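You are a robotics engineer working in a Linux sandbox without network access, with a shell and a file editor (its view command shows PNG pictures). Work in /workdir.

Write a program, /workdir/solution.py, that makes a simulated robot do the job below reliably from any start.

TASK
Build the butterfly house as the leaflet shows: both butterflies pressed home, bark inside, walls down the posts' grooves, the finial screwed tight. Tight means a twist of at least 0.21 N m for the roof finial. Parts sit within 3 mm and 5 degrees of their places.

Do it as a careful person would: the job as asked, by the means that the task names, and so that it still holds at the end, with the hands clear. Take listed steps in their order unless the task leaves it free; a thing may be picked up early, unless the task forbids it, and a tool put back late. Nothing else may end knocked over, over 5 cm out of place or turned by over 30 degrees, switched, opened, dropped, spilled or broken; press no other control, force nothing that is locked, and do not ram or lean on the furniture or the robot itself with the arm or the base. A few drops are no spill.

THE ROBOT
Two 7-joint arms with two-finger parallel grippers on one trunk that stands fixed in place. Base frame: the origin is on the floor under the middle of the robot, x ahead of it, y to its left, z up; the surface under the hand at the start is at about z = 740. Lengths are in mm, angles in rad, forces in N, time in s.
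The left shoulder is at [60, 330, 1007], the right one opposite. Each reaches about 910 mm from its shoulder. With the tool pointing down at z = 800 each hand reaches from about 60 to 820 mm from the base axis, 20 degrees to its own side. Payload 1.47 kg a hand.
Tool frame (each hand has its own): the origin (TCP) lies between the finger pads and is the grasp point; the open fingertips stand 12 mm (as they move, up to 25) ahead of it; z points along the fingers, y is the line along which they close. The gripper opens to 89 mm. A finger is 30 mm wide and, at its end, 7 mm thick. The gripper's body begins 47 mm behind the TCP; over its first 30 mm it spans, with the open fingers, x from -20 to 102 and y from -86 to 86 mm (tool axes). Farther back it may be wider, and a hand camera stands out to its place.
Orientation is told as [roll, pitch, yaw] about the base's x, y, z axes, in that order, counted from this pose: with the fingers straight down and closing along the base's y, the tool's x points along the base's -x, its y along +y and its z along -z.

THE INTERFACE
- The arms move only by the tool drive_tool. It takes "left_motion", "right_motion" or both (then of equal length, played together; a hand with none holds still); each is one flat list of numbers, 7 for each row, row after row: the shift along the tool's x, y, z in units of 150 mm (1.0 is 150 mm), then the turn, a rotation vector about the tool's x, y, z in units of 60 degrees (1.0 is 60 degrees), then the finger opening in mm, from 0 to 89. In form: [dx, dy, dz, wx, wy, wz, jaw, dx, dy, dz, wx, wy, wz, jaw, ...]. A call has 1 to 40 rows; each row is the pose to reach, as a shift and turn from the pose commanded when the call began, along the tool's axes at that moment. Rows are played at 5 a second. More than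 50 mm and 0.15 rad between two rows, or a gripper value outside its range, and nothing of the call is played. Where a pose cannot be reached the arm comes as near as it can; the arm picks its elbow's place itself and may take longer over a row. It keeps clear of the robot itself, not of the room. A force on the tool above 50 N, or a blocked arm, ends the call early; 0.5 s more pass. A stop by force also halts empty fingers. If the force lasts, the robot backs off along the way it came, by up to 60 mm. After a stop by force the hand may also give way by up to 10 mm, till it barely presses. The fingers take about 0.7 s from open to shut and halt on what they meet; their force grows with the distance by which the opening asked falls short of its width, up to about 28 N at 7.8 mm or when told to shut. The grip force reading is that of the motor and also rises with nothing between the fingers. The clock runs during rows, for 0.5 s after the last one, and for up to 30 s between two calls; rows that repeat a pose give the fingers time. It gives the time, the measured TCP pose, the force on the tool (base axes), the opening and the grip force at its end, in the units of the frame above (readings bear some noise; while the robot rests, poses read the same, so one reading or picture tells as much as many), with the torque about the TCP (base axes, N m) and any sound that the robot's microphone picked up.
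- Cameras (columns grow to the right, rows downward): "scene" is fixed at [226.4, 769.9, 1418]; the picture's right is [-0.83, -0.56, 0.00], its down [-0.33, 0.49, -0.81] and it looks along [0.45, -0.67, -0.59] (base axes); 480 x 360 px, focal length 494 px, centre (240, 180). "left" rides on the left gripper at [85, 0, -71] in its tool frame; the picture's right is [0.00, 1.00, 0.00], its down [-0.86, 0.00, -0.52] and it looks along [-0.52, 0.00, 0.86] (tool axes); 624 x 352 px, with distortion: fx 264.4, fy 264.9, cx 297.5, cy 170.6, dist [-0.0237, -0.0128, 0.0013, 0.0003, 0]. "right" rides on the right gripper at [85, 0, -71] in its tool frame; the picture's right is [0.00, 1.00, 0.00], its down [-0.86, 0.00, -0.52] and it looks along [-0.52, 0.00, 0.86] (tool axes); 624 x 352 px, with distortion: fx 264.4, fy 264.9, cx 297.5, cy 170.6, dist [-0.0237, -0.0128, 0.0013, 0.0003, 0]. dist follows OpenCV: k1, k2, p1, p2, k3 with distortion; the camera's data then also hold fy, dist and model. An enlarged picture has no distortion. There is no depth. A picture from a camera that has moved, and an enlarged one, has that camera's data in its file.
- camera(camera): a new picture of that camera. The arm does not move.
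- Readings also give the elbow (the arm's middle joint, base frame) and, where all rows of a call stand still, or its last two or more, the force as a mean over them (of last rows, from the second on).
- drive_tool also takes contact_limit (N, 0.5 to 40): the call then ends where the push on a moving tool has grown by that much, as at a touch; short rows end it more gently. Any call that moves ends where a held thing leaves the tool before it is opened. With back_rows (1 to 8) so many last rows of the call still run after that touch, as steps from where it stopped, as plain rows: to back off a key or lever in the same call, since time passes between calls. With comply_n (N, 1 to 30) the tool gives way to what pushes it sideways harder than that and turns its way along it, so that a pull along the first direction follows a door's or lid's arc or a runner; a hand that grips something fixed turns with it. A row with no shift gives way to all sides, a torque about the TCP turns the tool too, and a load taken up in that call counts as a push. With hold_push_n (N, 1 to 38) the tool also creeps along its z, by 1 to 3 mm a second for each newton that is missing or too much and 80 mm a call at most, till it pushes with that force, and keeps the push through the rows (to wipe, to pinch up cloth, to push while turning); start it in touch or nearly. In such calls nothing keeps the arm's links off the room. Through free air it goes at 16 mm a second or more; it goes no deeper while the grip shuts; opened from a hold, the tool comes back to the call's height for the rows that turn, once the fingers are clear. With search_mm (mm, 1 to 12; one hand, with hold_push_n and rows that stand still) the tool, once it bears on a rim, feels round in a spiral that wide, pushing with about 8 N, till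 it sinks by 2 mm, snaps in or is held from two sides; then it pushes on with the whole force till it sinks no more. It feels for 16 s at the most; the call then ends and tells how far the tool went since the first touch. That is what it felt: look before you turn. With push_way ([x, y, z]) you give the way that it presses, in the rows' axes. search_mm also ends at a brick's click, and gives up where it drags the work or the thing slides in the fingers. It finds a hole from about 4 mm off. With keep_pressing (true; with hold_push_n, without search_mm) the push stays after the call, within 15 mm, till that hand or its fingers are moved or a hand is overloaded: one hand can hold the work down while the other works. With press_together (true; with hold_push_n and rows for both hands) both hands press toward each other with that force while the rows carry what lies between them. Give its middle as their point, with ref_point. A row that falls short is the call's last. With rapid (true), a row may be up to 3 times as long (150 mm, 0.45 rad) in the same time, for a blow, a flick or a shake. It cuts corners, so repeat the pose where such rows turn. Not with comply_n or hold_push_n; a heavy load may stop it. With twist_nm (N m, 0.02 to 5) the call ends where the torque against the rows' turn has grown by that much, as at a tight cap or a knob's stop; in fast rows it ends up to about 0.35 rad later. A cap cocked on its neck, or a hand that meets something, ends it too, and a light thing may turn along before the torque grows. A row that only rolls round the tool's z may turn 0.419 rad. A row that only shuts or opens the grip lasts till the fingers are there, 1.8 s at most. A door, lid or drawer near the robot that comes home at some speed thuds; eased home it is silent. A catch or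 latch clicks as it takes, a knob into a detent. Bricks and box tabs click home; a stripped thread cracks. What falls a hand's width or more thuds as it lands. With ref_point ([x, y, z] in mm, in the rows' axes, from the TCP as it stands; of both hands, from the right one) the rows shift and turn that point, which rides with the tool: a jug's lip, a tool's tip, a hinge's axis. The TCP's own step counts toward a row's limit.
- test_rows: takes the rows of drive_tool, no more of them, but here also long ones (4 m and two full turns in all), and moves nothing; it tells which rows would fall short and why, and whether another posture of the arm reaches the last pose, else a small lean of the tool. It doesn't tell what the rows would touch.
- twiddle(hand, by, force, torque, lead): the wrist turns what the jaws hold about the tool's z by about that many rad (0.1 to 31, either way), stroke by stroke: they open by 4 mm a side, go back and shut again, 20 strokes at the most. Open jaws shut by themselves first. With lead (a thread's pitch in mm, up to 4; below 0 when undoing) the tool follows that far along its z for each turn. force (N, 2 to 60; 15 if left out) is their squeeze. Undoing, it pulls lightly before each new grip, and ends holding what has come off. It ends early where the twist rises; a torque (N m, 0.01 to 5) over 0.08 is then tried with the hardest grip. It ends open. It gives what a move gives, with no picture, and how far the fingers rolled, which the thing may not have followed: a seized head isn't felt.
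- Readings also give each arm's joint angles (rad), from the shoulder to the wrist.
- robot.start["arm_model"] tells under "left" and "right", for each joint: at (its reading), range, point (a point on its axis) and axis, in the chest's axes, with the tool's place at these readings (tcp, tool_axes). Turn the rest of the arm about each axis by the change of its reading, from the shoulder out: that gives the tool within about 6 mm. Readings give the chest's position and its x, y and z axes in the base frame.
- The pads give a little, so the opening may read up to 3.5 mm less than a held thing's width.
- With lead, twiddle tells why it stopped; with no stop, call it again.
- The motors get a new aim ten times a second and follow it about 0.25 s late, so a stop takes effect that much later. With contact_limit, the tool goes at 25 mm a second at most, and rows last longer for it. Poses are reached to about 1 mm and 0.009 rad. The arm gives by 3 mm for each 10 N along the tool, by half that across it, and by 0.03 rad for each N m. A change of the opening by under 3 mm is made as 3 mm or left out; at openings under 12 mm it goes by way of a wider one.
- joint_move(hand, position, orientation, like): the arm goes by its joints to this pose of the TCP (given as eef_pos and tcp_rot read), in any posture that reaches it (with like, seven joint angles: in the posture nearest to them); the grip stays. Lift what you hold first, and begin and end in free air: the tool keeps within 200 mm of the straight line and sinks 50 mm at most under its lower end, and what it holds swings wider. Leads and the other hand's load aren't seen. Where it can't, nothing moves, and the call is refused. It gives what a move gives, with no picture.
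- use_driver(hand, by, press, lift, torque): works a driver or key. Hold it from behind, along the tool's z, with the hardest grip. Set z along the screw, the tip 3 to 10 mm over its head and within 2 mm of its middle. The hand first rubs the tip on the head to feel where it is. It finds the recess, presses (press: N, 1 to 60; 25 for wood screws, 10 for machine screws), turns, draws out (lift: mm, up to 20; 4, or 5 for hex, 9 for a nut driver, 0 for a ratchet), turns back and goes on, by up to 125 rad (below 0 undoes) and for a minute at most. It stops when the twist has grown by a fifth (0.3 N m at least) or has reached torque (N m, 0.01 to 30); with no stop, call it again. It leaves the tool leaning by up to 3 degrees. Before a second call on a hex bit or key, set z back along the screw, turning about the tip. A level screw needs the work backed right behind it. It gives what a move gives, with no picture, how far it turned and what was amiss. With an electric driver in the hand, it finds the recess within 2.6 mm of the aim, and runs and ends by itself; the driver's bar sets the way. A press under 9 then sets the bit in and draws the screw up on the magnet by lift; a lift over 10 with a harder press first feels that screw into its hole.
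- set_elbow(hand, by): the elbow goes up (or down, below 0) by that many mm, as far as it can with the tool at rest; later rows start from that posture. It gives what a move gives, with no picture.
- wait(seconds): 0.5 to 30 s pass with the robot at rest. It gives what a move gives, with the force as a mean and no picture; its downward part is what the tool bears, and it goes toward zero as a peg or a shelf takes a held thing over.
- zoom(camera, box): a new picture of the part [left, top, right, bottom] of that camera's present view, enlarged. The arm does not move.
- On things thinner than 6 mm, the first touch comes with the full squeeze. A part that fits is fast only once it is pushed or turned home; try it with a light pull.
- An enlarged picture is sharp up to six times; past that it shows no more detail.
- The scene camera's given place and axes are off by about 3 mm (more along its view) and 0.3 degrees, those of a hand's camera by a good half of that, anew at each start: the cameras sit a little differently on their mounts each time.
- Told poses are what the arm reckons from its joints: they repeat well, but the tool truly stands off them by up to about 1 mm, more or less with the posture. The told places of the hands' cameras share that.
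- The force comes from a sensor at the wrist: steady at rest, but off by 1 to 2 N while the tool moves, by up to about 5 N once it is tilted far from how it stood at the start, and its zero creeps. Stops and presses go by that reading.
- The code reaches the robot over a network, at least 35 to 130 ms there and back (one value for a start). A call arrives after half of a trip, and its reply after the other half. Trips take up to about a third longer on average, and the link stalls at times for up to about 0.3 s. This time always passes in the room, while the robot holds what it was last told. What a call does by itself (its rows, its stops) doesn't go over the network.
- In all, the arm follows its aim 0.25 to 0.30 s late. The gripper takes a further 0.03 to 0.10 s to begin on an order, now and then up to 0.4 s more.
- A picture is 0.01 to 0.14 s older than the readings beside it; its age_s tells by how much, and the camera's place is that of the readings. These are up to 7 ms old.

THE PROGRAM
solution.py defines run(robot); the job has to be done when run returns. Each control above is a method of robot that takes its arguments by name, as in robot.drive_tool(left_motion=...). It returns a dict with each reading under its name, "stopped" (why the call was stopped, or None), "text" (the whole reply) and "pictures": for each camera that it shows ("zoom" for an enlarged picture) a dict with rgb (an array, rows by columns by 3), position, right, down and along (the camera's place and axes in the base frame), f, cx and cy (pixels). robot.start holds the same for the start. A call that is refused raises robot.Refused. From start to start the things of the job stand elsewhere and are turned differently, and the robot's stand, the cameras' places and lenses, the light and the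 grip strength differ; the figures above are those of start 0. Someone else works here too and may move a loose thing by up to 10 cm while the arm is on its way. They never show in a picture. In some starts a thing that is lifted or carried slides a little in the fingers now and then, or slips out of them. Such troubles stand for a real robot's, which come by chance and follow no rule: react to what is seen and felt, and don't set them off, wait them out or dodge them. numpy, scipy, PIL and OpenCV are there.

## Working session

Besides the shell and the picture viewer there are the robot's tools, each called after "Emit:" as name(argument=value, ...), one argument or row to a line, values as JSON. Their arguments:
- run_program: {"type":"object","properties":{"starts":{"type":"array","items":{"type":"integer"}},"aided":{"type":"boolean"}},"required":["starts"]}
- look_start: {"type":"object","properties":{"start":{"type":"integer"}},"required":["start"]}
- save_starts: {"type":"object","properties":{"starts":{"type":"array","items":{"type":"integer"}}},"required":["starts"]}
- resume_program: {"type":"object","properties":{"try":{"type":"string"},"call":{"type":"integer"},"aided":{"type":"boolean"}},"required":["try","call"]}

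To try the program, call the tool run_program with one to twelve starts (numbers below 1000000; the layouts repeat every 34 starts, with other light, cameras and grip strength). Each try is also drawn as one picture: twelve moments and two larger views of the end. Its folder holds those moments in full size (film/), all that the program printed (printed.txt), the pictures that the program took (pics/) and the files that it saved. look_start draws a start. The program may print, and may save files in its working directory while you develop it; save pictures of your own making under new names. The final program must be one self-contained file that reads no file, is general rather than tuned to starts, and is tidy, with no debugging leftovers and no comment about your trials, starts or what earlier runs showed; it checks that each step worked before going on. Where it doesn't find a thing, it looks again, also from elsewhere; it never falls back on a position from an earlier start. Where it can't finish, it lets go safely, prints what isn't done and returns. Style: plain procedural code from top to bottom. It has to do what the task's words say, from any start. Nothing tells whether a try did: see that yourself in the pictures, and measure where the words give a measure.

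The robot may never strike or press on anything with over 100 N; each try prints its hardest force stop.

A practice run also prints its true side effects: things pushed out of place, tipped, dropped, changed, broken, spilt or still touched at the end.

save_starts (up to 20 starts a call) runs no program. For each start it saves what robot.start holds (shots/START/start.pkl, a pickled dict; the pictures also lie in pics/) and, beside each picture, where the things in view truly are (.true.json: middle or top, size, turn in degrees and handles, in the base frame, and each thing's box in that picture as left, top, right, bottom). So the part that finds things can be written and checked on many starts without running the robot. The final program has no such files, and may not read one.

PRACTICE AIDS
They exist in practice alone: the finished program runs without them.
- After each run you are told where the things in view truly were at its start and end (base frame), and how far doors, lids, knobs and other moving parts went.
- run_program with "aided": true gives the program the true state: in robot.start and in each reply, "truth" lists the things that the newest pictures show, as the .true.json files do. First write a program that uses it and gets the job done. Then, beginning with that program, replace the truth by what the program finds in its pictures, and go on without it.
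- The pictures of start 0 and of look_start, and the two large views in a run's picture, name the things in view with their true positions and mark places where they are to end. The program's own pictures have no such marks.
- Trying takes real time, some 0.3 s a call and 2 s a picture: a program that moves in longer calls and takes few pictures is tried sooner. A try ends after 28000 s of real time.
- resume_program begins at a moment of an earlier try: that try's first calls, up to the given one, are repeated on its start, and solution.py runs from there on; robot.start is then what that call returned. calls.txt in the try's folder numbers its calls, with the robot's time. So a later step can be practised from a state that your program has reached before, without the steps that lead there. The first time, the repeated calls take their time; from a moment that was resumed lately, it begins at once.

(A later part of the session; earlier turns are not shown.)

View /workdir/tmp/a.png

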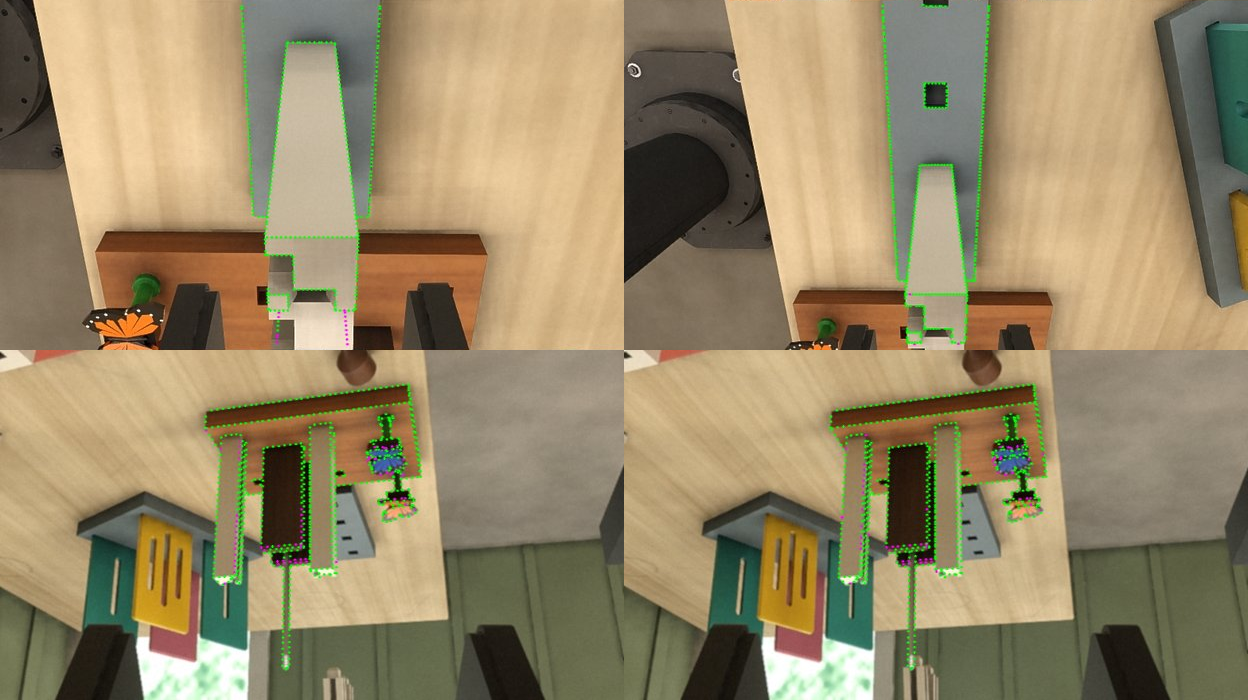

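```bash
cd /workdir && ls && wc -l src/*.py && cat src/a_shapes.py
```

```text
__pycache__
allcases.sh
allsmoke.sh
barktime.py
base.py
brief.sh
cases.py
caseview.py
dev.py
drops.py
edit.py
kin.py
kin0.py
lay.py
make.py
mock.py
mont.py
ortho.py
p_near.py
picmap.py
pics
probe.py
record.py
rescue.py
runs
seg.sh
shots
show.sh
smoke.py
solution.py
src
start0
survey.py
t1.py
t10.py
t11.py
t12.py
t13.py
t14.py
t15.py
t17.py
t18.py
t19.py
t2.py
t20.py
t21.py
t22.py
t23.py
t24.py
t25.py
t26.py
t27.py
t28.py
t29.py
t3.py
t30.py
t31.py
t32.py
t33.py
t34.py
t4.py
t5.py
t6.py
t7.py
t8.py
t9.py
tally.sh
tmp
truths.py
why.py
   339 src/a_shapes.py
   307 src/b_arms.py
   192 src/c_fit.py
   262 src/d_robot.py
   404 src/e_find.py
   360 src/f_plan.py
   435 src/g_hands.py
   318 src/h_build.py
  2617 total
"""Builds the butterfly house that the leaflet shows.

Lengths are in mm. A pose is a 4 x 4 matrix. Every thing is modelled by convex solids; the same
models serve to find it in pictures and to keep the arms clear of it.
"""
import contextlib
import functools
import itertools

import cv2
import numpy as np
from scipy.sparse.csgraph import dijkstra
from scipy.spatial import ConvexHull
from scipy.spatial.transform import Rotation

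DEG = np.pi / 180
X, Y, Z = np.eye(3)
HANDS = ("left", "right")
RNG = np.random.default_rng(0)
EDGE_DATA = ("edge", "along", "n1", "n2", "smooth")


# ---------------------------------------------------------------- poses

def pose(place=(0, 0, 0), turn=None):
    T = np.eye(4)
    T[:3, 3] = place
    if turn is not None:
        T[:3, :3] = turn
    return T


def rot(vector):
    return Rotation.from_rotvec(vector).as_matrix()


def rotvec(R):
    return Rotation.from_matrix(R[:3, :3]).as_rotvec()


def yawed(degrees, place=(0, 0, 0)):
    return pose(place, rot(Z * degrees * DEG))


def inv(T):
    return pose(-T[:3, :3].T @ T[:3, 3], T[:3, :3].T)


def at(T, points):
    return np.asarray(points, float) @ T[:3, :3].T + T[:3, 3]


def shifted(T, by):
    return pose(T[:3, 3] + by, T[:3, :3])


def turned(T, vector, about):
    R = rot(vector)
    return pose(about - R @ about, R) @ T


def norm(v):
    return np.linalg.norm(v, axis=-1)


def unit(v):
    return v / np.maximum(norm(v), 1e-9)[..., None]


def apart(A, B):
    """Distance and angle (degrees) between two poses."""
    return norm(A[:3, 3] - B[:3, 3]), norm(rotvec(inv(A) @ B)) / DEG


# ---------------------------------------------------------------- shapes

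def solid(points, colour=None):
    """A convex solid: its face planes, triangles and creases."""
    points = np.array(points, float)
    hull = ConvexHull(points)
    normals = hull.equations[:, :3]
    creases = [(*points[np.delete(hull.simplices[i], k)], normals[i], normals[j])
               for i, others in enumerate(hull.neighbors) for k, j in enumerate(others)
               if i < j and normals[i] @ normals[j] < 0.99999]
    first = np.unique(hull.equations.round(4) + 0.0, axis=0, return_index=True)[1]
    return dict(points=points, colour=colour, planes=hull.equations[first], normals=normals,
                triangles=points[hull.simplices], creases=creases, low=points.min(0), high=points.max(0))


def box(xs, ys, zs, colour=None):
    return solid(list(itertools.product(xs, ys, zs)), colour)


def taper(levels, colour=None, centre=(0, 0)):
    """A stack of rectangles, each given as (z, half length, half width)."""
    return solid([(centre[0] + i * a, centre[1] + j * b, z)
                  for z, a, b in levels for i in (-1, 1) for j in (-1, 1)], colour)


def lathe(levels, colour=None, centre=(0, 0), sides=24):
    """A stack of circles, each given as (z, radius)."""
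    angles = np.arange(sides) * 2 * np.pi / sides
    grow = 1 / np.cos(np.pi / sides / 1.25)
    return solid([(centre[0] + grow * r * np.cos(a), centre[1] + grow * r * np.sin(a), z)
                  for z, r in levels for a in angles], colour)


def outside(piece, points):
    """How far points lie outside a solid (below zero: inside)."""
    return (points @ piece["planes"][:, :3].T + piece["planes"][:, 3]).max(-1)


def filled(solids, cuts, points):
    full = np.any([outside(s, points) < 0 for s in solids], axis=0)
    return full & ~np.any([outside(c, points) < 0.01 for c in cuts], axis=0) if cuts else full


def shape(solids, cuts=(), step=1.0):
    """A thing's model: solids less cuts, with points along its edges and points on its skin."""
    rows = []
    for piece in list(solids) + list(cuts):
        for a, b, n1, n2 in piece["creases"]:
            count = max(1, round(norm(b - a) / step))
            rows += [(a + (b - a) * (k + 0.5) / count, (b - a) / count, n1, n2) for k in range(count)]
    point, along, n1, n2 = np.array(rows).transpose(1, 0, 2)
    angles = (np.arange(16) + 0.37) * np.pi / 8
    ring = n1[:, None] * np.cos(angles)[:, None] + np.cross(unit(along), n1)[:, None] * np.sin(angles)[:, None]
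    share = filled(solids, cuts, point[:, None] + 0.2 * ring).mean(1)
    smooth = (n1 * n2).sum(1) > np.cos(24 * DEG)
    keep = (share > 0) & (share < 1) & (smooth | (share != 0.5))
    triangles = np.concatenate([s["triangles"] for s in solids])
    areas = norm(np.cross(triangles[:, 1] - triangles[:, 0], triangles[:, 2] - triangles[:, 0])) / 2
    pick = RNG.choice(len(areas), 1500, p=areas / areas.sum())
    skin = (triangles[pick] * RNG.dirichlet([1, 1, 1], len(pick))[..., None]).sum(1)
    normal = np.concatenate([s["normals"] for s in solids])[pick]
    colour = np.array([s["colour"] for s in solids for _ in s["triangles"]])[pick]
    bare = ~filled(solids, (), skin + 0.1 * normal)
    corners = np.concatenate([s["points"] for s in solids])
    return dict(solids=solids, edge=point[keep], along=along[keep], n1=n1[keep], n2=n2[keep], smooth=smooth[keep],
                skin=skin[bare], normal=normal[bare], colour=colour[bare], area=np.full(bare.sum(), areas.sum() / len(pick)),
                corners=corners, middle=(corners.min(0) + corners.max(0)) / 2, size=norm(np.ptp(corners, axis=0)))


def merged(members):
    """One model of several, each given with its pose."""
    model = {key: np.concatenate([at(T, m[key]) for m, T in members]) for key in ("edge", "skin", "corners")}
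    model.update({key: np.concatenate([m[key] @ T[:3, :3].T for m, T in members]) for key in ("along", "n1", "n2", "normal")})
    model.update({key: np.concatenate([m[key] for m, T in members]) for key in ("smooth", "colour", "area")})
    model["solids"] = [solid(at(T, s["points"]), s["colour"]) for m, T in members for s in m["solids"]]
    return dict(model, middle=members[0][0]["middle"], size=norm(np.ptp(model["corners"], axis=0)))


def slot(x, y, length, width, zs):
    return box((x - length / 2, x + length / 2), (y - width / 2, y + width / 2), zs)


def floor_shape():
    cuts = [slot(x, y, 12.6, 12.6, (8, 20)) for x in (-45, 45) for y in (-45, 45)]
    cuts += [slot(x, 0, 11, 41, (10, 20)) for x in (-19, 19)]
    cuts += [lathe([(8, r), (20, r)], centre=c) for r, c in ((15.5, (0, -98)), (4.2, (-52, -108)), (4.2, (52, -108)))]
    return shape([box((-72, 72), (-132, 66), (0, 20), "cedar"), lathe([(20, 3), (244, 3)], "cedar", sides=16)], cuts)


def post_shape():
    grooves = [[(x, y * w, z) for x in (4, 10) for y in (-1, 1) for z, w in levels]
               for levels in (((11, 3.5), (155, 3.5)), ((155, 3.5), (161, 5.4)))]
    cuts = [solid(np.array(g)[:, order]) for g in grooves for order in ([0, 1, 2], [1, 0, 2])]
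    return shape([taper([(11, 10, 10), (161, 10, 10)], "ivory"),
                  taper([(0, 3.5, 3.5), (3, 6, 6), (11, 6, 6)], "ivory")], cuts)


def wall_shape(colour, openings):
    cuts = [solid([(x + 4 * np.cos(a), y, 78 + (half - 4) * np.sign(np.sin(a)) + 4 * np.sin(a))
                   for a in np.arange(7.5, 360, 15) * DEG for y in (-3, 3)]) for x, half in openings]
    return shape([taper([(0, 38, 2), (3, 40, 3), (146, 40, 3), (149, 38, 2)], colour)], cuts)


def butterfly_shape(colour, notch, fore, hind):
    wings = [solid([(side * x, y, z + 0.25 * x) for x, y in [(1.5, 0), notch] + outline for z in (49.8, 52.8)], colour)
             for outline in (fore, hind) for side in (-1, 1)]
    return shape([lathe([(0, 2.7), (1.3, 4), (11, 4)], "pine"), lathe([(11, 6.7), (15, 6.7)], "green"),
                  lathe([(15, 3.8), (38.9, 3.8)], "green"), box((-7, 7), (-11.8, 11.8), (38.9, 51.5), "black")] + wings,
                 step=0.6)


def rack_shape(length, width, cuts):
    return shape([taper([(0, length / 2, width / 2), (20, length / 2, width / 2)], "slate")], cuts)


POST_SEATS = (-75, -25, 25, 75)
WALL_SEATS = ((-52, -50), (52, -50), (-52, 50), (52, 50))
BARK_SEATS = (-90, -40)
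STEM_SEATS = (18, 85)
SHAPES = {
    "floor": floor_shape(),
    "post": post_shape(),
    "back wall": wall_shape("pink", []),
    "side wall": wall_shape("teal", [(0, 38)]),
    "front wall": wall_shape("yellow", [(-21, 32), (0, 46), (21, 32)]),
    "bark": shape([taper([(0, 18.5, 3.5), (2.5, 20, 5), (122.5, 20, 5), (125, 18.5, 3.5)], "brown")]),
    "roof": shape([taper([(6, 74, 74), (10, 74, 74), (47, 16, 16)], "red"), taper([(47, 16, 16), (69, 16, 16)], "ivory"),
                   taper([(0, 64, 64), (6, 64, 64)], "ivory")], [slot(0, 0, 7.4, 7.4, (47, 69))]),
    "cup": shape([lathe([(0, 13.4), (2.5, 15), (28, 15)], "copper", sides=32)],
                 [lathe([(4, 12.8), (28, 12.8)], sides=32)], 0.6),
    "finial": shape([lathe([(0, 14.3), (20, 14.3), (26, 10), (33, 3.8)], "brown", sides=32),
                     lathe([(33, 3.8), (40, 2)], "brown", sides=16)], [lathe([(0, 3.5), (12, 3.5)])], 0.6),
    "orange butterfly": butterfly_shape("orange", (17.5, 0.7),
                                        [(22.8, 7.5), (24.7, 16), (21.9, 20.1), (13, 18.1), (4.3, 10.6)],
                                        [(19.9, -5), (18.5, -12.7), (12, -17.8), (5.9, -14.5), (2.2, -8)]),
    "blue butterfly": butterfly_shape("blue", (15.2, 0.1),
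                                      [(20, 1.5), (23.9, 7), (23, 13.3), (17.7, 17.2), (9.7, 16.4), (3.9, 11.4)],
                                      [(19.9, -4.5), (19.4, -11), (13.4, -15.7), (6.4, -14.1), (2.3, -8)]),
    "leaflet": shape([solid([(x + 0.5 * up, y, 0.866 * up) for x in (0, 200) for y in (-900, 900) for up in (0, 310)],
                            "paper")], step=50),
    "post rack": rack_shape(200, 56, [slot(x, 0, 13, 13, (8, 20)) for x in POST_SEATS]),
    "wall rack": rack_shape(210, 140, [slot(x, y, 82.5, 7.2, (6, 20)) for x, y in WALL_SEATS]),
    "bark rack": rack_shape(230, 70, [slot(x, 0, 11.5, 41.5, (8, 20)) for x in BARK_SEATS]
                            + [lathe([(8, 4.7), (20, 4.7)], centre=(x, 0)) for x in STEM_SEATS]),
    "haze": shape([box((380, 1100), (-900, 900), (700, 985), "paper")], step=200),
    "wrist": shape([taper([(-250, 52, 52), (-150, 45, 45)], "ivory")], step=10),
    "hand": shape([box((-58, 108), (-86, 86), (-150, -45), "black"), box((-20, 20), (-64, 64), (-45, 25), "black")], step=10),
    "whirl": shape([lathe([(25, 36), (-58, 75)], "black"), lathe([(-58, 115), (-150, 115)], "black")], step=10),
    "forearm": shape([taper([(-330, 55, 55), (50, 55, 55)], "ivory", (-15, 0))], step=10),
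}


def tip_reach(gap):
    """How far the fingertips stand ahead of the TCP at this opening."""
    return np.sqrt(52 ** 2 - (gap / 2 - 9) ** 2) - 26.5


def finger_solids(gap):
    """Pads, their backs and the linkage, in the tool's frame."""
    half, tip = gap / 2, tip_reach(gap)
    elbow = [np.interp(gap, (0, 10, 30, 60, 89), v) for v in ((52, 57.5, 66, 77.5, 86), (-39.5, -42, -49, -58, -71))]
    pieces = [[(x, half + y, tip + z) for x, z in ((-16, -42), (16, -42), (-16, -3), (16, -3), (-13, 0), (13, 0))
               for y in (0, 6.6)],
              [(x, half + y, tip + z) for x, z in ((-8.5, -42), (8.5, -42), (-8.5, -15), (8.5, -15), (-4, -10.3), (4, -10.3))
               for y in (6.6, 13.4)],
              [(x, y, z) for x in (-15, 15) for y, z in ((half + 2, tip - 42), (half + 16, tip - 42), (10, -55), (40, -55))],
              [(x, y, z) for x in (-8, 8) for y, z in ((half + 16, tip - 42), (elbow[0], elbow[1] + 4),
                                                       (elbow[0], elbow[1] - 4), (40, elbow[1] - 26))]]
    return [solid(np.array(p) * (1, side, 1), "black") for p in pieces for side in (-1, 1)]


# ---------------------------------------------------------------- the things of the job

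WALLS = ("side wall", "back wall", "front wall")
BUTTERFLIES = ("orange butterfly", "blue butterfly")
SMALL = ("cup", "finial", *BUTTERFLIES)
LONG = ("post", "bark", *WALLS)
SYMMETRY = {**dict.fromkeys(WALLS, 2), "bark": 2, "roof": 4, "cup": 12, "finial": 12}
# For each rack: the kinds that a seat takes, and where such a part sits.
SEATS = {"post rack": [(("post",), pose((x, 0, 9))) for x in POST_SEATS],
         "wall rack": [(WALLS, pose((x, y, 6.5))) for x, y in WALL_SEATS],
         "bark rack": [(("bark",), yawed(90, (x, 0, 8))) for x in BARK_SEATS]
         + [(BUTTERFLIES, pose((x, 0, 9))) for x in STEM_SEATS]}
STOCK = {"wall rack": ["side wall", "front wall", "back wall", "side wall"], "bark rack": ["bark"] * 2, "post rack": ["post"] * 4}
BIG = ("floor", "roof", *SEATS)
# How a loose part may rest: its tilt and its roll about its own axis.
RESTS = {"cup": ((0, 0), (90, 0), (180, 0)), "finial": ((91, 0), (0, 0), (122, 0)),
         "post": ((90, 0), (0, 0)), "bark": ((90, 0), (90, 90), (0, 0)), **dict.fromkeys(WALLS, ((90, 0), (90, 90), (0, 0))),
         **dict.fromkeys(BUTTERFLIES, ((80, 0), (75, 180), (70, 90), (70, -90), (180, 0)))}
# The leaflet's steps. A seat: the kind of part, its pose on the floor and how deep it goes in.
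STEPS = (
    [("cup", pose((0, -98, 8)), 12), ("orange butterfly", pose((-52, -108, 9.5)), 11), ("blue butterfly", pose((52, -108, 9.5)), 11)],
    [("bark", yawed(90, (x, 0, 8)), 12) for x in (-19, 19)],
    [("post", yawed(yaw) @ pose((-45, -45, 9)), 11) for yaw in (0, 90, 180, 270)],
    [("side wall", yawed(90, (x, 0, 20)), 150) for x in (-45, 45)] + [("back wall", pose((0, 45, 20)), 150)],
    [("front wall", pose((0, -45, 20)), 150)],
    [("roof", pose((0, 0, 163)), 81)],
    [("finial", pose((0, 0, 233)), 11)],
)
NOW = {}


def add_thing(kind, T=None, base=None, seat=None):
    NOW["things"].append(dict(kind=kind, pose=T, base=base, seat=seat, held=None, done=False, failed=(), sunk=0, drags=0, was=None))
    return NOW["things"][-1]


def things_of(*kinds):
    return [t for t in NOW["things"] if t["kind"] in kinds]


def members(base):
    return [t for t in NOW["things"] if base is not None and t["base"] is base]


def obstacles(*but):
    return [t for t in NOW["things"] if t["pose"] is not None and not (t["base"] or t)["held"] and not t["held"]
            and not any(t is b for b in but)]


def load(hand):
    return next((t for t in NOW["things"] if t["held"] == hand), None)


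def set_pose(thing, T):
    """Notes where a thing is; whatever sits in it goes along."""
    for member in members(thing):
        member["pose"] = None if T is None else T @ member["seat"]
    thing["pose"] = T


def seat_in(thing, base, T):
    thing.update(base=base, seat=inv(base["pose"]) @ T if base else None, held=None)
    set_pose(thing, T)


def lose(thing):
    thing.update(held=None, base=None, done=False, was=thing["pose"])
    set_pose(thing, None)


def model_of(thing):
    """A thing's model, together with whatever sits in it."""
    parts = [(SHAPES[t["kind"]], t["seat"]) for t in members(thing)]
    return merged([(SHAPES[thing["kind"]], np.eye(4))] + parts) if parts else SHAPES[thing["kind"]]


def resting(kind, tilt, roll):
    """The pose of a part at rest, counted from the spot on the table under its middle."""
    R = rot(X * tilt * DEG) @ rot(Z * roll * DEG)
    middle = R @ SHAPES[kind]["middle"]
    return pose((-middle[0], -middle[1], -(SHAPES[kind]["corners"] @ R.T)[:, 2].min()), R)


def upended(kind, T):
    return T @ turned(np.eye(4), Y * np.pi, SHAPES[kind]["middle"])


def alike(kind, T, other):
    """Of the poses that are as good as T, the one nearest to another pose."""
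    if kind in ("bark", "back wall") and T[:3, 2] @ other[:3, 2] < 0:
        T = upended(kind, T)
    step = 360 / SYMMETRY.get(kind, 1) if SYMMETRY.get(kind, 1) <= 4 else 0.1
    R = (inv(T) @ other)[:2, :2]
    return T @ yawed(round(np.arctan2(R[1, 0] - R[0, 1], R.trace()) / DEG / step) * step)
```

```bash
cd /workdir && cat src/e_find.py
```

```text
# ---------------------------------------------------------------- finding things

# Brightness, red less green and green less blue (logarithms, counted from the bench's wood), and their spreads.
TINTS = {"wood": (-0.08, -0.01, 0, 0.3, 0.03, 0.04), "ivory": (0.1, -0.11, -0.16, 0.35, 0.04, 0.06),
         "slate": (-0.5, -0.22, -0.25, 0.3, 0.04, 0.04), "pink": (-0.45, 0.41, -0.34, 0.3, 0.08, 0.07),
         "teal": (-0.75, -0.75, -0.12, 0.4, 0.2, 0.08), "yellow": (-0.4, 0.1, 0.9, 0.3, 0.08, 0.3),
         "cedar": (-0.35, 0.25, 0.19, 0.25, 0.05, 0.06), "red": (-0.66, 0.87, -0.07, 0.3, 0.16, 0.08),
         "brown": (-1.2, 0.17, 0.05, 0.4, 0.09, 0.07), "copper": (-0.6, 0.52, 0.45, 0.6, 0.17, 0.22),
         "green": (-0.68, -0.7, 0.45, 0.35, 0.25, 0.17), "navy": (-0.8, -0.33, -0.7, 0.45, 0.18, 0.25),
         "black": (-1.4, -0.05, -0.1, 0.45, 0.08, 0.14)}
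# How much each tint speaks for a colour that is made up of several.
MIXES = {"orange": dict(copper=1, cedar=1, black=0.5, brown=0.5, navy=-2), "black": dict(black=1, brown=0.7),
         "blue": dict(navy=1, slate=0.5, black=0.5, copper=-2, cedar=-1), "pine": dict(wood=0, ivory=0, cedar=0),
         "copper": dict(copper=1, cedar=0.7, red=0.5, brown=0.3), "brown": dict(brown=1, black=0.3),
         "ivory": dict(ivory=1, wood=-0.1)}
BEARINGS = np.array([(np.sqrt(1 - z * z) * np.cos(2.4 * k), np.sqrt(1 - z * z) * np.sin(2.4 * k), z)
                     for k, z in enumerate(np.linspace(-0.997, 0.997, 300))])
# Where the hands look from: x, y to the hand's own side, heading and lean.
STATIONS = ((575, 230, 0, 28), (500, 160, 35, 30), (640, 400, -25, 30), (690, 170, 0, 38), (480, 330, -10, 12))


def backdrop(view, known):
    """For each pixel, the depth and the colour of what is known to be there."""
    height, width = view["rgb"].shape[:2]
    grid = np.stack(np.meshgrid(np.arange(0.5, width, 2), np.arange(0.5, height, 2)), -1)
    rays = np.dstack([(grid - view["centre"]) / view["f"], np.ones(grid.shape[:2])]) @ view["from base"][:3, :3]
    x, y, _ = (view["eye"] + rays * (TABLE - view["eye"][2]) / np.minimum(rays[..., 2:], -0.01)).transpose(2, 0, 1)
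    depth, colour = np.full(x.shape, 5000.0), np.where((x > 400) & (x < LEAFLET) & (np.abs(y) < 560), "wood", "ivory").astype(object)
    for solids, T, widen in known + view["blockers"]:
        for piece in solids:
            pixels, ahead = project(view, at(T, piece["points"]))
            (left, top), (right, bottom) = (np.array([pixels.min(0) - 8, pixels.max(0) + 10]) / 2).clip(0, width).astype(int)
            patch = np.s_[top:bottom, left:right]
            if ahead.max() > 1 and rays[patch].size:
                normals = piece["planes"][:, :3] @ T[:3, :3].T
                rate = rays[patch] @ normals.T + 1e-9
                t = (1.5 - piece["planes"][:, 3] - normals @ (view["eye"] - T[:3, 3])) / rate
                enter, leave = np.where(rate < 0, t, 0).max(-1), np.where(rate > 0, t, 5000).min(-1)
                hit = (enter < leave) & (enter < depth[patch]) & (leave > 15)
                depth[patch][hit], colour[patch][hit] = enter[hit], piece["colour"]
    return (np.repeat(np.repeat(v, 2, 0), 2, 1)[:height, :width] for v in (depth, colour))


def evidence(view, colours, known):
    """For each colour a map that is 1 where the picture shows it unlooked for and -1 where it shows the backdrop."""
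    if "shares" not in view:
        log = np.log((view["smooth"] + 10) / (NOW["wood"][view["hand"]] + 10)).astype(np.float32)
        tint = np.stack([log.mean(-1), log[..., 0] - log[..., 1], log[..., 1] - log[..., 2]], -1)
        likely = {name: (1 + (((tint - np.float32(v[:3])) / np.float32(v[3:])) ** 2).sum(-1) / 6) ** -5 / np.prod(v[3:])
                  for name, v in TINTS.items()}
        total = sum(likely.values()) + 0.3
        view["shares"] = {name: value / total for name, value in likely.items()}
    depth, behind = backdrop(view, known)
    masks = {name: np.zeros(depth.shape, bool) for name in TINTS}
    for colour in set(behind[::2, ::2].ravel()):
        for name, weight in MIXES.get(colour, {colour: 1}).items():
            if name in TINTS and weight >= 0.5:
                masks[name] |= behind == colour
    maps = []
    for colour in colours:
        mix = MIXES.get(colour, {colour: 1})
        maps.append(-0.3 + sum(share * (0.3 + np.where(masks[name], min(0, mix.get(name, -1)), mix.get(name, -0.3)))
                               for name, share in view["shares"].items()))
    return np.pad(np.array(maps), ((0, 0), (1, 1), (1, 1))), np.pad(depth, 1)


def colour_scorer(model, views, known):
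    """A function that tells for poses how much of a thing's colour they account for, and how purely; and the pixels
    of its rarest colour, as rays, with the points of the model that have that colour."""
    few = slice(None, None, len(model["skin"]) // 200 + 1)
    skin, normal, area = (model[key][few] for key in ("skin", "normal", "area"))
    colours, index = np.unique(model["colour"][few], return_inverse=True)
    sights = [(view, *evidence(view, colours, known)) for view in views]
    if "bare" not in model:
        covered = hidden(np.tile(skin, (len(BEARINGS), 1)), np.repeat(BEARINGS * 2000, len(skin), 0), [(model["solids"], np.eye(4), -0.1)])
        model["bare"] = ~covered.reshape(len(BEARINGS), -1) | (BEARINGS @ normal.T < 0.02)

    def score(poses):
        R, place = poses[:, :3, :3], poses[:, None, :3, 3]
        points, total, seen = skin @ R.transpose(0, 2, 1) + place, 0, area.sum() / 50
        for view, maps, depths in sights:
            pixels, depth = project(view, points)
            x, y = np.rint(pixels + 1).clip(0, np.array(depths.shape[::-1]) - 1).astype(int).transpose(2, 0, 1)
            toward = unit((view["eye"] - place) @ R - skin)
            weight = (toward * normal).sum(-1).clip(0) * area * (depth < depths[y, x] + 6) \
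                * model["bare"][(toward.mean(1) @ BEARINGS.T).argmax(1)]
            total, seen = total + (maps[index, y, x] * weight).sum(1), seen + weight.sum(1)
        return total / (area.sum() / 4 * len(views)), total / seen

    counts = sum((maps > 0.5).sum((1, 2)) for _, maps, _ in sights) + 1e9 * (np.bincount(index) < 0.1 * len(index))
    key = np.where(counts < 8, np.inf, counts).argmin()
    rays = []
    for view, maps, _ in sights:
        pixels = np.argwhere(maps[key] > 0.5)[:, ::-1] - 1
        ways = np.c_[(pixels - view["centre"]) / view["f"], np.ones(len(pixels))] @ view["from base"][:3, :3]
        rays.append(np.c_[np.tile(view["eye"], (len(ways), 1)), ways][ways[:, 2] < -0.1])
    return score, np.concatenate(rays), skin[index == key]


def on_rays(rays, heights):
    return rays[:, :3] + rays[:, 3:] * ((heights - rays[:, 2]) / rays[:, 5])[:, None]


def seats_for(thing):
    """The seats of racks and house that a part could be in: each with its base and its pose there."""
    seats = [(rack, T) for rack in things_of(*SEATS) for kinds, T in SEATS[rack["kind"]] if thing["kind"] in kinds]
    seats += [(things_of("floor")[0], T) for step in STEPS for kind, T, _ in step if kind == thing["kind"]]
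    return [(base, T) for base, T in seats if base["pose"] is not None
            and all(t is thing or norm((t["seat"] - T)[:3, 3]) > 8 for t in members(base))]


def nearness(thing, points):
    """How near points are (0 to 1) to where a thing was lost."""
    return 0 if thing["was"] is None else np.exp(-(norm((points - thing["was"][:3, 3])[..., :2]) / 180) ** 2)


def candidates(thing, model, views, known):
    """Likely poses of a thing, the best first: its score, the pose, and whether it rests flat or in a seat."""
    kind, middle = thing["kind"], model["middle"]
    score, rays, skin = colour_scorer(model, views, known)
    poses = [base["pose"] @ T @ yawed(yaw) for base, T in seats_for(thing) for yaw in range(0, 360, 20 if kind in BUTTERFLIES else 360)]
    found = [(score(T[None])[0][0] + 0.05, T, True) for T in poses]
    spots = on_rays(rays, TABLE + 25)
    cell, crowd = np.unique(np.rint(spots[:, :2] / model["size"] * 3), axis=0, return_inverse=True, return_counts=True)[1:]
    chance = (spots[:, 0] > 350) * (spots[:, 0] < LEAFLET - 6) * (np.abs(spots[:, 1]) < 850) \
        * np.minimum(1, 25 / crowd[cell.ravel()]) * (1 + 4 * nearness(thing, spots))
    rests = [resting(kind, *rest)[:3, :3] for rest in RESTS.get(kind, ((0, 0),))]
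    classes = [([rest], True) for rest in rests] + [(rests + [np.eye(3)], False)] * (kind not in SEATS and (kind != "floor" or "grasp" in thing))
    corners = model["corners"][::len(model["corners"]) // 100 + 1]
    others = obstacles(thing, *members(thing)) * (kind not in SEATS)
    for turns, flat in classes if chance.any() else ():
        count = 1200 if flat else 3000
        tilt = RNG.normal(size=(count, 3)) * (0.5, 0.45, 0) * (RNG.random((count, 3)) < 0.7) * (not flat)
        R = spin(2, RNG.uniform(-np.pi, np.pi, count)) @ rot(tilt) @ RNG.choice(turns, count)
        height = TABLE - (R[:, 2] @ corners.T).min(1) + 20 * (RNG.random(count) < 0.3) * (not flat)
        points = np.einsum("nij,nj->ni", R, RNG.choice(skin, count))
        tries = np.tile(np.eye(4), (count, 1, 1))
        tries[:, :3, :3] = R
        tries[:, :3, 3] = on_rays(rays[RNG.choice(len(rays), count, p=chance / chance.sum())], height + points[:, 2]) - points
        scores = score(tries)[0] - 9 * (clearance(placed(tries, np.r_[middle, 0][None]), others, 1.0, -np.inf) < 0)
        for _ in range(4):
            best = tries[scores.argmax()]
            scores[(norm(tries[:, :3, :3] @ middle + tries[:, :3, 3] - at(best, middle)) < 0.3 * model["size"])
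                   & ((tries[:, :3, :3] * best[:3, :3]).sum((1, 2)) > 2.4)] = -9
            for shrink in (1, 0.6, 0.35, 0.2) if flat else (1, 0.7, 0.5, 0.35, 0.25, 0.15, 0.1):
                steps = RNG.normal(size=(80, 6)) * shrink * (np.arange(80) > 0)[:, None] \
                    * np.r_[0.08 * model["size"] * np.array([1, 1, not flat]), 0.22 * np.array([not flat, not flat, 1])]
                near = np.tile(best, (80, 1, 1))
                near[:, :3, :3] = rot(steps[:, 3:]) @ best[:3, :3]
                near[:, :3, 3] = at(best, middle) + steps[:, :3] - near[:, :3, :3] @ middle
                near[:, 2, 3] = np.maximum(near[:, 2, 3], TABLE - (near[:, 2, :3] @ corners.T).min(1))
                rated = score(near)[0]
                best = near[rated.argmax()]
            room = clearance(placed(best, part_balls(kind)), others, 20.0, -np.inf)
            if room > -9 and (flat or room < 12) and at(best, middle)[0] < LEAFLET:
                found.append((rated.max() * (1 + 0.3 * nearness(thing, at(best, middle))) - 0.06 * (not flat), best, flat))
    return sorted(found, key=lambda c: -c[0])


def twins(kind, T):
    """The poses that look nearly the same as this one."""
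    poses = [T]
    if kind in ("floor", "bark rack"):
        poses.append(T @ turned(np.eye(4), Z * np.pi, SHAPES[kind]["middle"]))
    if kind == "post rack":
        poses += [T @ pose((x, 0, 0)) for x in (-50, 50)]
    if kind == "post":
        poses += [T @ yawed(yaw) for yaw in (90, 180, 270)]
    if T[2, 2] < 0.8 and kind in ("post", "cup", "side wall", "front wall"):
        poses += [upended(kind, U) for U in poses]
    return poses


def sees(hand, point):
    x, y, z = at(inv(tool(hand) @ CAMERA), point)
    return abs(x) < z and -0.6 * z < y < 0.6 * z and not hidden(point[None], at(tool(hand), CAMERA[:3, 3]), arm_blockers(OTHER[hand]))[0]


def close_views(hand, kind, T):
    """An enlarged view of a thing and, if it is tall, one of its top."""
    corners = SHAPES[kind]["corners"]
    views = [zoom(hand, at(T, np.r_[corners, corners + 150 * Z * (kind in SEATS)]), 1.15 + 25 / SHAPES[kind]["size"])]
    if kind in LONG:
        views.append(zoom(hand, at(T, corners[corners[:, 2] > corners[:, 2].max() - 12]), 1.7))
    return views


def loose_errors(model, T, shift):
    """Standard errors for a thing that may lie in any way: each turn moves its skin by about as much as the shift."""
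    skin = model["skin"] - model["middle"]
    radii = np.sqrt((skin ** 2).sum(1).mean() - (skin ** 2).mean(0))
    return np.kron(np.eye(2), T[:3, :3]) @ np.diag(np.r_[[shift] * 3, np.minimum(shift / radii, 0.25)])


def level_errors(thing, model, T, shift):
    """Standard errors for a thing that rests flat or in a seat."""
    tilt = 0.25 if thing["kind"] in BIG else 1.5 if T[2, 2] > 0.9 or thing["kind"] not in SMALL else 4
    return doubt(shift, tilt, min(12, 130 * shift / model["size"]), 1.0)


def best_fit(fits):
    """Of rival fits, the one that accounts for most edges."""
    return max(fits, key=lambda fit: (fit["match"] - 0.3) * fit["length"] ** 0.5)


def has_its_colour(thing, T, views, known, least):
    """Whether a thing's colour is there, at least so purely and more than that of its like."""
    family = next((kinds for kinds in (WALLS, BUTTERFLIES) if thing["kind"] in kinds), ())
    purity = {kind: colour_scorer(SHAPES[kind], views, known)[0](T[None])[1][0] for kind in {thing["kind"], *family}}
    return purity[thing["kind"]] >= max(least, *purity.values())


def base_at(thing, T):
    """The rack or house in whose seat a part is at this pose, or None."""
    for base, seat in seats_for(thing):
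        off = at(inv(base["pose"] @ seat), alike(thing["kind"], T, base["pose"] @ seat)[:3, 3])
        highest = 125 if thing["kind"] in WALLS and base["kind"] == "floor" else 13
        if norm(off[:2]) < 6 and -7 < off[2] < highest and abs(T[2, 2]) > 0.98:
            return base
    return None


def settle_in(thing, T):
    """Notes a thing's pose, and the seat that it is in."""
    base = base_at(thing, T)
    seat_in(thing, base, alike(thing["kind"], T, base["pose"]) if base and T[2, 2] < 0 else T)


def fit_at(thing, model, T, flat, shift, views, known):
    """Fits a thing near a pose. A fit that floats in the air or sticks in another thing counts for less."""
    errors = level_errors(thing, model, T, shift) if flat else loose_errors(model, T, shift)
    fit = dict(fit_edges(model, T, errors, views, known, searches=2), flat=flat)
    if thing["kind"] not in SEATS and not base_at(thing, fit["pose"]):
        others = obstacles(thing, *members(thing), *things_of("leaflet"))
        fit["match"] -= 0.025 * max(0, abs(clearance(placed(fit["pose"], part_balls(thing["kind"])), others)) - 4)
    return fit


def fit_spot(thing, model, guess, views, cameras, known):
    """The best fit of a thing about a guessed pose. The less convincing that is, the more poses are tried."""
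    kind, middle, fits = thing["kind"], at(guess[1], model["middle"]), []
    for count in (6 if kind in SMALL else 2, 8, 8):
        here = [c for c in candidates(thing, model, views[:cameras], known)
                if norm(at(c[1], model["middle"]) - middle) < 0.4 * model["size"]]
        if fits:
            rivals = [(T, flat, 3 if flat else 6) for _, T, flat in here[:count] + [c for c in here if base_at(thing, c[1])][:2]]
        else:
            rivals = [(U, flat, shift) for _, T, flat in [c for c in here if c[0] > 0.7 * here[0][0]][:count] + [guess]
                      for U in twins(kind, T) for shift in (3, 8)[:1 + (kind in BIG)]]
        fits += [fit_at(thing, model, *rival, views, known) for rival in rivals]
        best = best_fit(fits)
        if best["match"] < 0.9:
            fits += [fit_at(thing, model, U, best["flat"], 3, views, known) for U in twins(kind, best["pose"])]
            fits += [fit_at(thing, model, best["pose"], False, shift, views, known) for shift in (2, 4, 6) if kind not in BIG]
        if not 0.3 < best_fit(fits)["match"] < (0.7 if kind in SMALL else 0.8) or kind in SEATS:
            break
    return best_fit(fits)


def find(thing, views, leniency):
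    """Looks for a thing in overviews from where the hands stand, and checks the likely places in enlarged views."""
    kind, model, known = thing["kind"], model_of(thing), blockers(thing, *members(thing))
    ranked = candidates(thing, model, views, known)
    for _ in range(4):
        if thing["pose"] is not None or not ranked or ranked[0][0] < 0.08:
            return
        guess, middle = ranked[0], at(ranked[0][1], model["middle"])
        ranked = [c for c in ranked if norm(at(c[1], model["middle"]) - middle) > 0.3 * model["size"]]
        hands = sorted((hand for hand in HANDS if sees(hand, middle)), key=lambda hand: -norm(tool(hand)[:3, 3] - middle))
        close = [view for hand in hands for view in close_views(hand, kind, guess[1])[:1 + (hand == hands[-1])]]
        if close:
            fit = fit_spot(thing, model, guess, close, len(hands), known)
            if fit["match"] + leniency > (0.55 if kind in BIG else 0.63 if kind in SMALL else 0.7) and fit["length"] > 150 \
                    and has_its_colour(thing, fit["pose"], close[:len(hands)], known, 0.3 if kind in ("cup", *LONG) else -0.1):
                settle_in(thing, fit["pose"])


def check_stock(rack):
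    """Looks at each part that a rack should hold, and at how it is turned."""
    hand = min(HANDS, key=lambda h: norm(at(tool(h), CAMERA[:3, 3]) - rack["pose"][:3, 3]))
    for thing in members(rack):
        kind, known = thing["kind"], blockers(thing)
        views = close_views(hand, kind, thing["pose"])
        fit = best_fit(fit_edges(SHAPES[kind], T, doubt(1.2, 1.5, 1.5, 0.7), views, known, searches=2)
                       for T in twins(kind, thing["pose"]))
        if fit["match"] > 0.45 and has_its_colour(thing, fit["pose"], views[:1], known, -0.1):
            seat_in(thing, rack, fit["pose"])
        else:
            lose(thing)


def overview(hand):
    """A view of the bench from a hand; the first one also gauges the camera and the light."""
    if hand not in NOW["gauged"] and not load(hand):
        error = mount_error(take_view(hand, (130, 200, 470, 352)))
        if error is not None:
            NOW["mount"][hand] = error
            NOW["gauged"].add(hand)
    view = take_view(hand, (45, 0, 555, 288))
    if hand not in NOW["wood"]:
        bench = np.array(list(itertools.product(range(430, 850, 10), range(-550, 550, 10), [TABLE])))
        pixels = project(view, bench)[0]
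        x, y = pixels[in_picture(view, pixels) & ~hidden(bench, view["eye"], view["blockers"])].astype(int).T
        NOW["wood"][hand] = np.median(view["smooth"][y, x], axis=0)
    return view


def is_fixed(thing):
    return thing["done"] and thing["kind"] in ("finial", *BUTTERFLIES)


def lost():
    return [t for t in NOW["things"] if t["pose"] is None and t["base"] is None and not t["held"]]


def look_for_lost():
    """Checks what is known, then looks over the bench from more and more places until every thing is found."""
    for number, (x, y, heading, lean) in enumerate(STATIONS):
        if number and not lost():
            break
        hands = [hand for hand in HANDS if not load(hand) or number > 1]
        for hand in hands:
            if not load(hand) and NOW["gap"][hand] < 89:
                set_gap(hand, 89)
            rise(hand)
        for hand in sorted(hands, key=lambda h: SIDE[h] * tool(h)[1, 3]) * 2:
            station = leaning((x, SIDE[hand] * y, 1150), SIDE[hand] * heading, lean, 180)
            with contextlib.suppress(Trouble):
                if load(hand):
                    park(hand)
                elif apart(tool(hand), station)[0] > 10:
                    go_to(hand, station)
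        views = [overview(hand) for hand in HANDS]
        for thing in NOW["things"] if number == 0 else ():
            settled = is_fixed(thing) or thing["done"] and any(map(load, HANDS))
            if thing["pose"] is not None and not (thing["held"] or thing["kind"] == "leaflet" or settled):
                if is_gone(thing, sorted(HANDS, key=lambda hand: norm((tool(hand) - thing["pose"])[:3, 3]))):
                    lose(thing)
        for thing in NOW["things"]:
            if any(thing is t for t in lost()):
                find(thing, views, 0.02 * number)
                if thing["kind"] in SEATS and thing["pose"] is not None:
                    check_stock(thing)
    return not lost()


# ---------------------------------------------------------------- keeping track of things

def at_rest(thing):
    """A thing's noted pose, made to agree with what it rests on; and whether it rests flat or in a seat."""
    kind, T = thing["kind"], thing["pose"]
    if thing["base"]:
        return at_rest(thing["base"])[0] @ thing["seat"], True
    up = T[:3, :3] @ np.rint(T[2, :3])
    tilt = np.arccos(T[2, 2].clip(-1, 1)) / DEG
    square = tilt < 3 or kind in LONG and unit(up)[2] > np.cos(3 * DEG) and norm(up) < 1.1
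    U = turned(T, np.cross(up, Z), at(T, SHAPES[kind]["middle"] * (tilt >= 3))) if square else T
    height = at(U, SHAPES[kind]["corners"])[:, 2].min() - TABLE
    if abs(height) < 4 + square and (square or kind in SMALL and any(abs(tilt - rest[0]) < 4 for rest in RESTS[kind])):
        return shifted(U, -height * Z), True
    return T, False


def fit_anew(thing, views, shifts):
    """The best fit of a thing near its noted pose, of those that are tried with these standard errors."""
    model, known = model_of(thing), blockers(thing, *members(thing))
    T, flat = at_rest(thing)
    fits = []
    for shift in shifts:
        if not fits or fits[0]["match"] < 0.8:
            errors = level_errors(thing, model, T, shift) if flat else loose_errors(model, T, shift)
            fits.append(fit_edges(model, T, errors, views, known, searches=2))
    return max(fits, key=lambda fit: fit["match"] + 0.03 * (fit is fits[0]))


def refit(thing, views):
    """Notes a thing's pose anew. Tells whether it is there."""
    fit = fit_anew(thing, views, (2, 6))
    if fit["match"] > 0.5:
        seat_in(thing, thing["base"], fit["pose"])
    return fit["match"] > 0.5


def is_gone(thing, hands):
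    """Whether a thing has left its noted place, as far as these hands can see. A small shift is just noted."""
    gone = False
    for hand in hands:
        if sees(hand, at(thing["pose"], SHAPES[thing["kind"]]["skin"].mean(0))):
            fit = fit_anew(thing, close_views(hand, thing["kind"], thing["pose"])[:1], (3,))
            if fit["length"] > 200 and fit["match"] > 0.5:
                if not thing["base"] and apart(fit["pose"], thing["pose"])[0] > 6:
                    set_pose(thing, fit["pose"])
                return False
            gone = gone or fit["length"] > 300 and fit["match"] < (0.3 if thing["base"] else 0.45)
    return gone


def check_ahead(hand, things):
    for thing in things:
        if is_gone(thing, (OTHER[hand], hand)):
            lose(thing)
            raise Trouble(f"the {thing['kind']} is not where it was")
```

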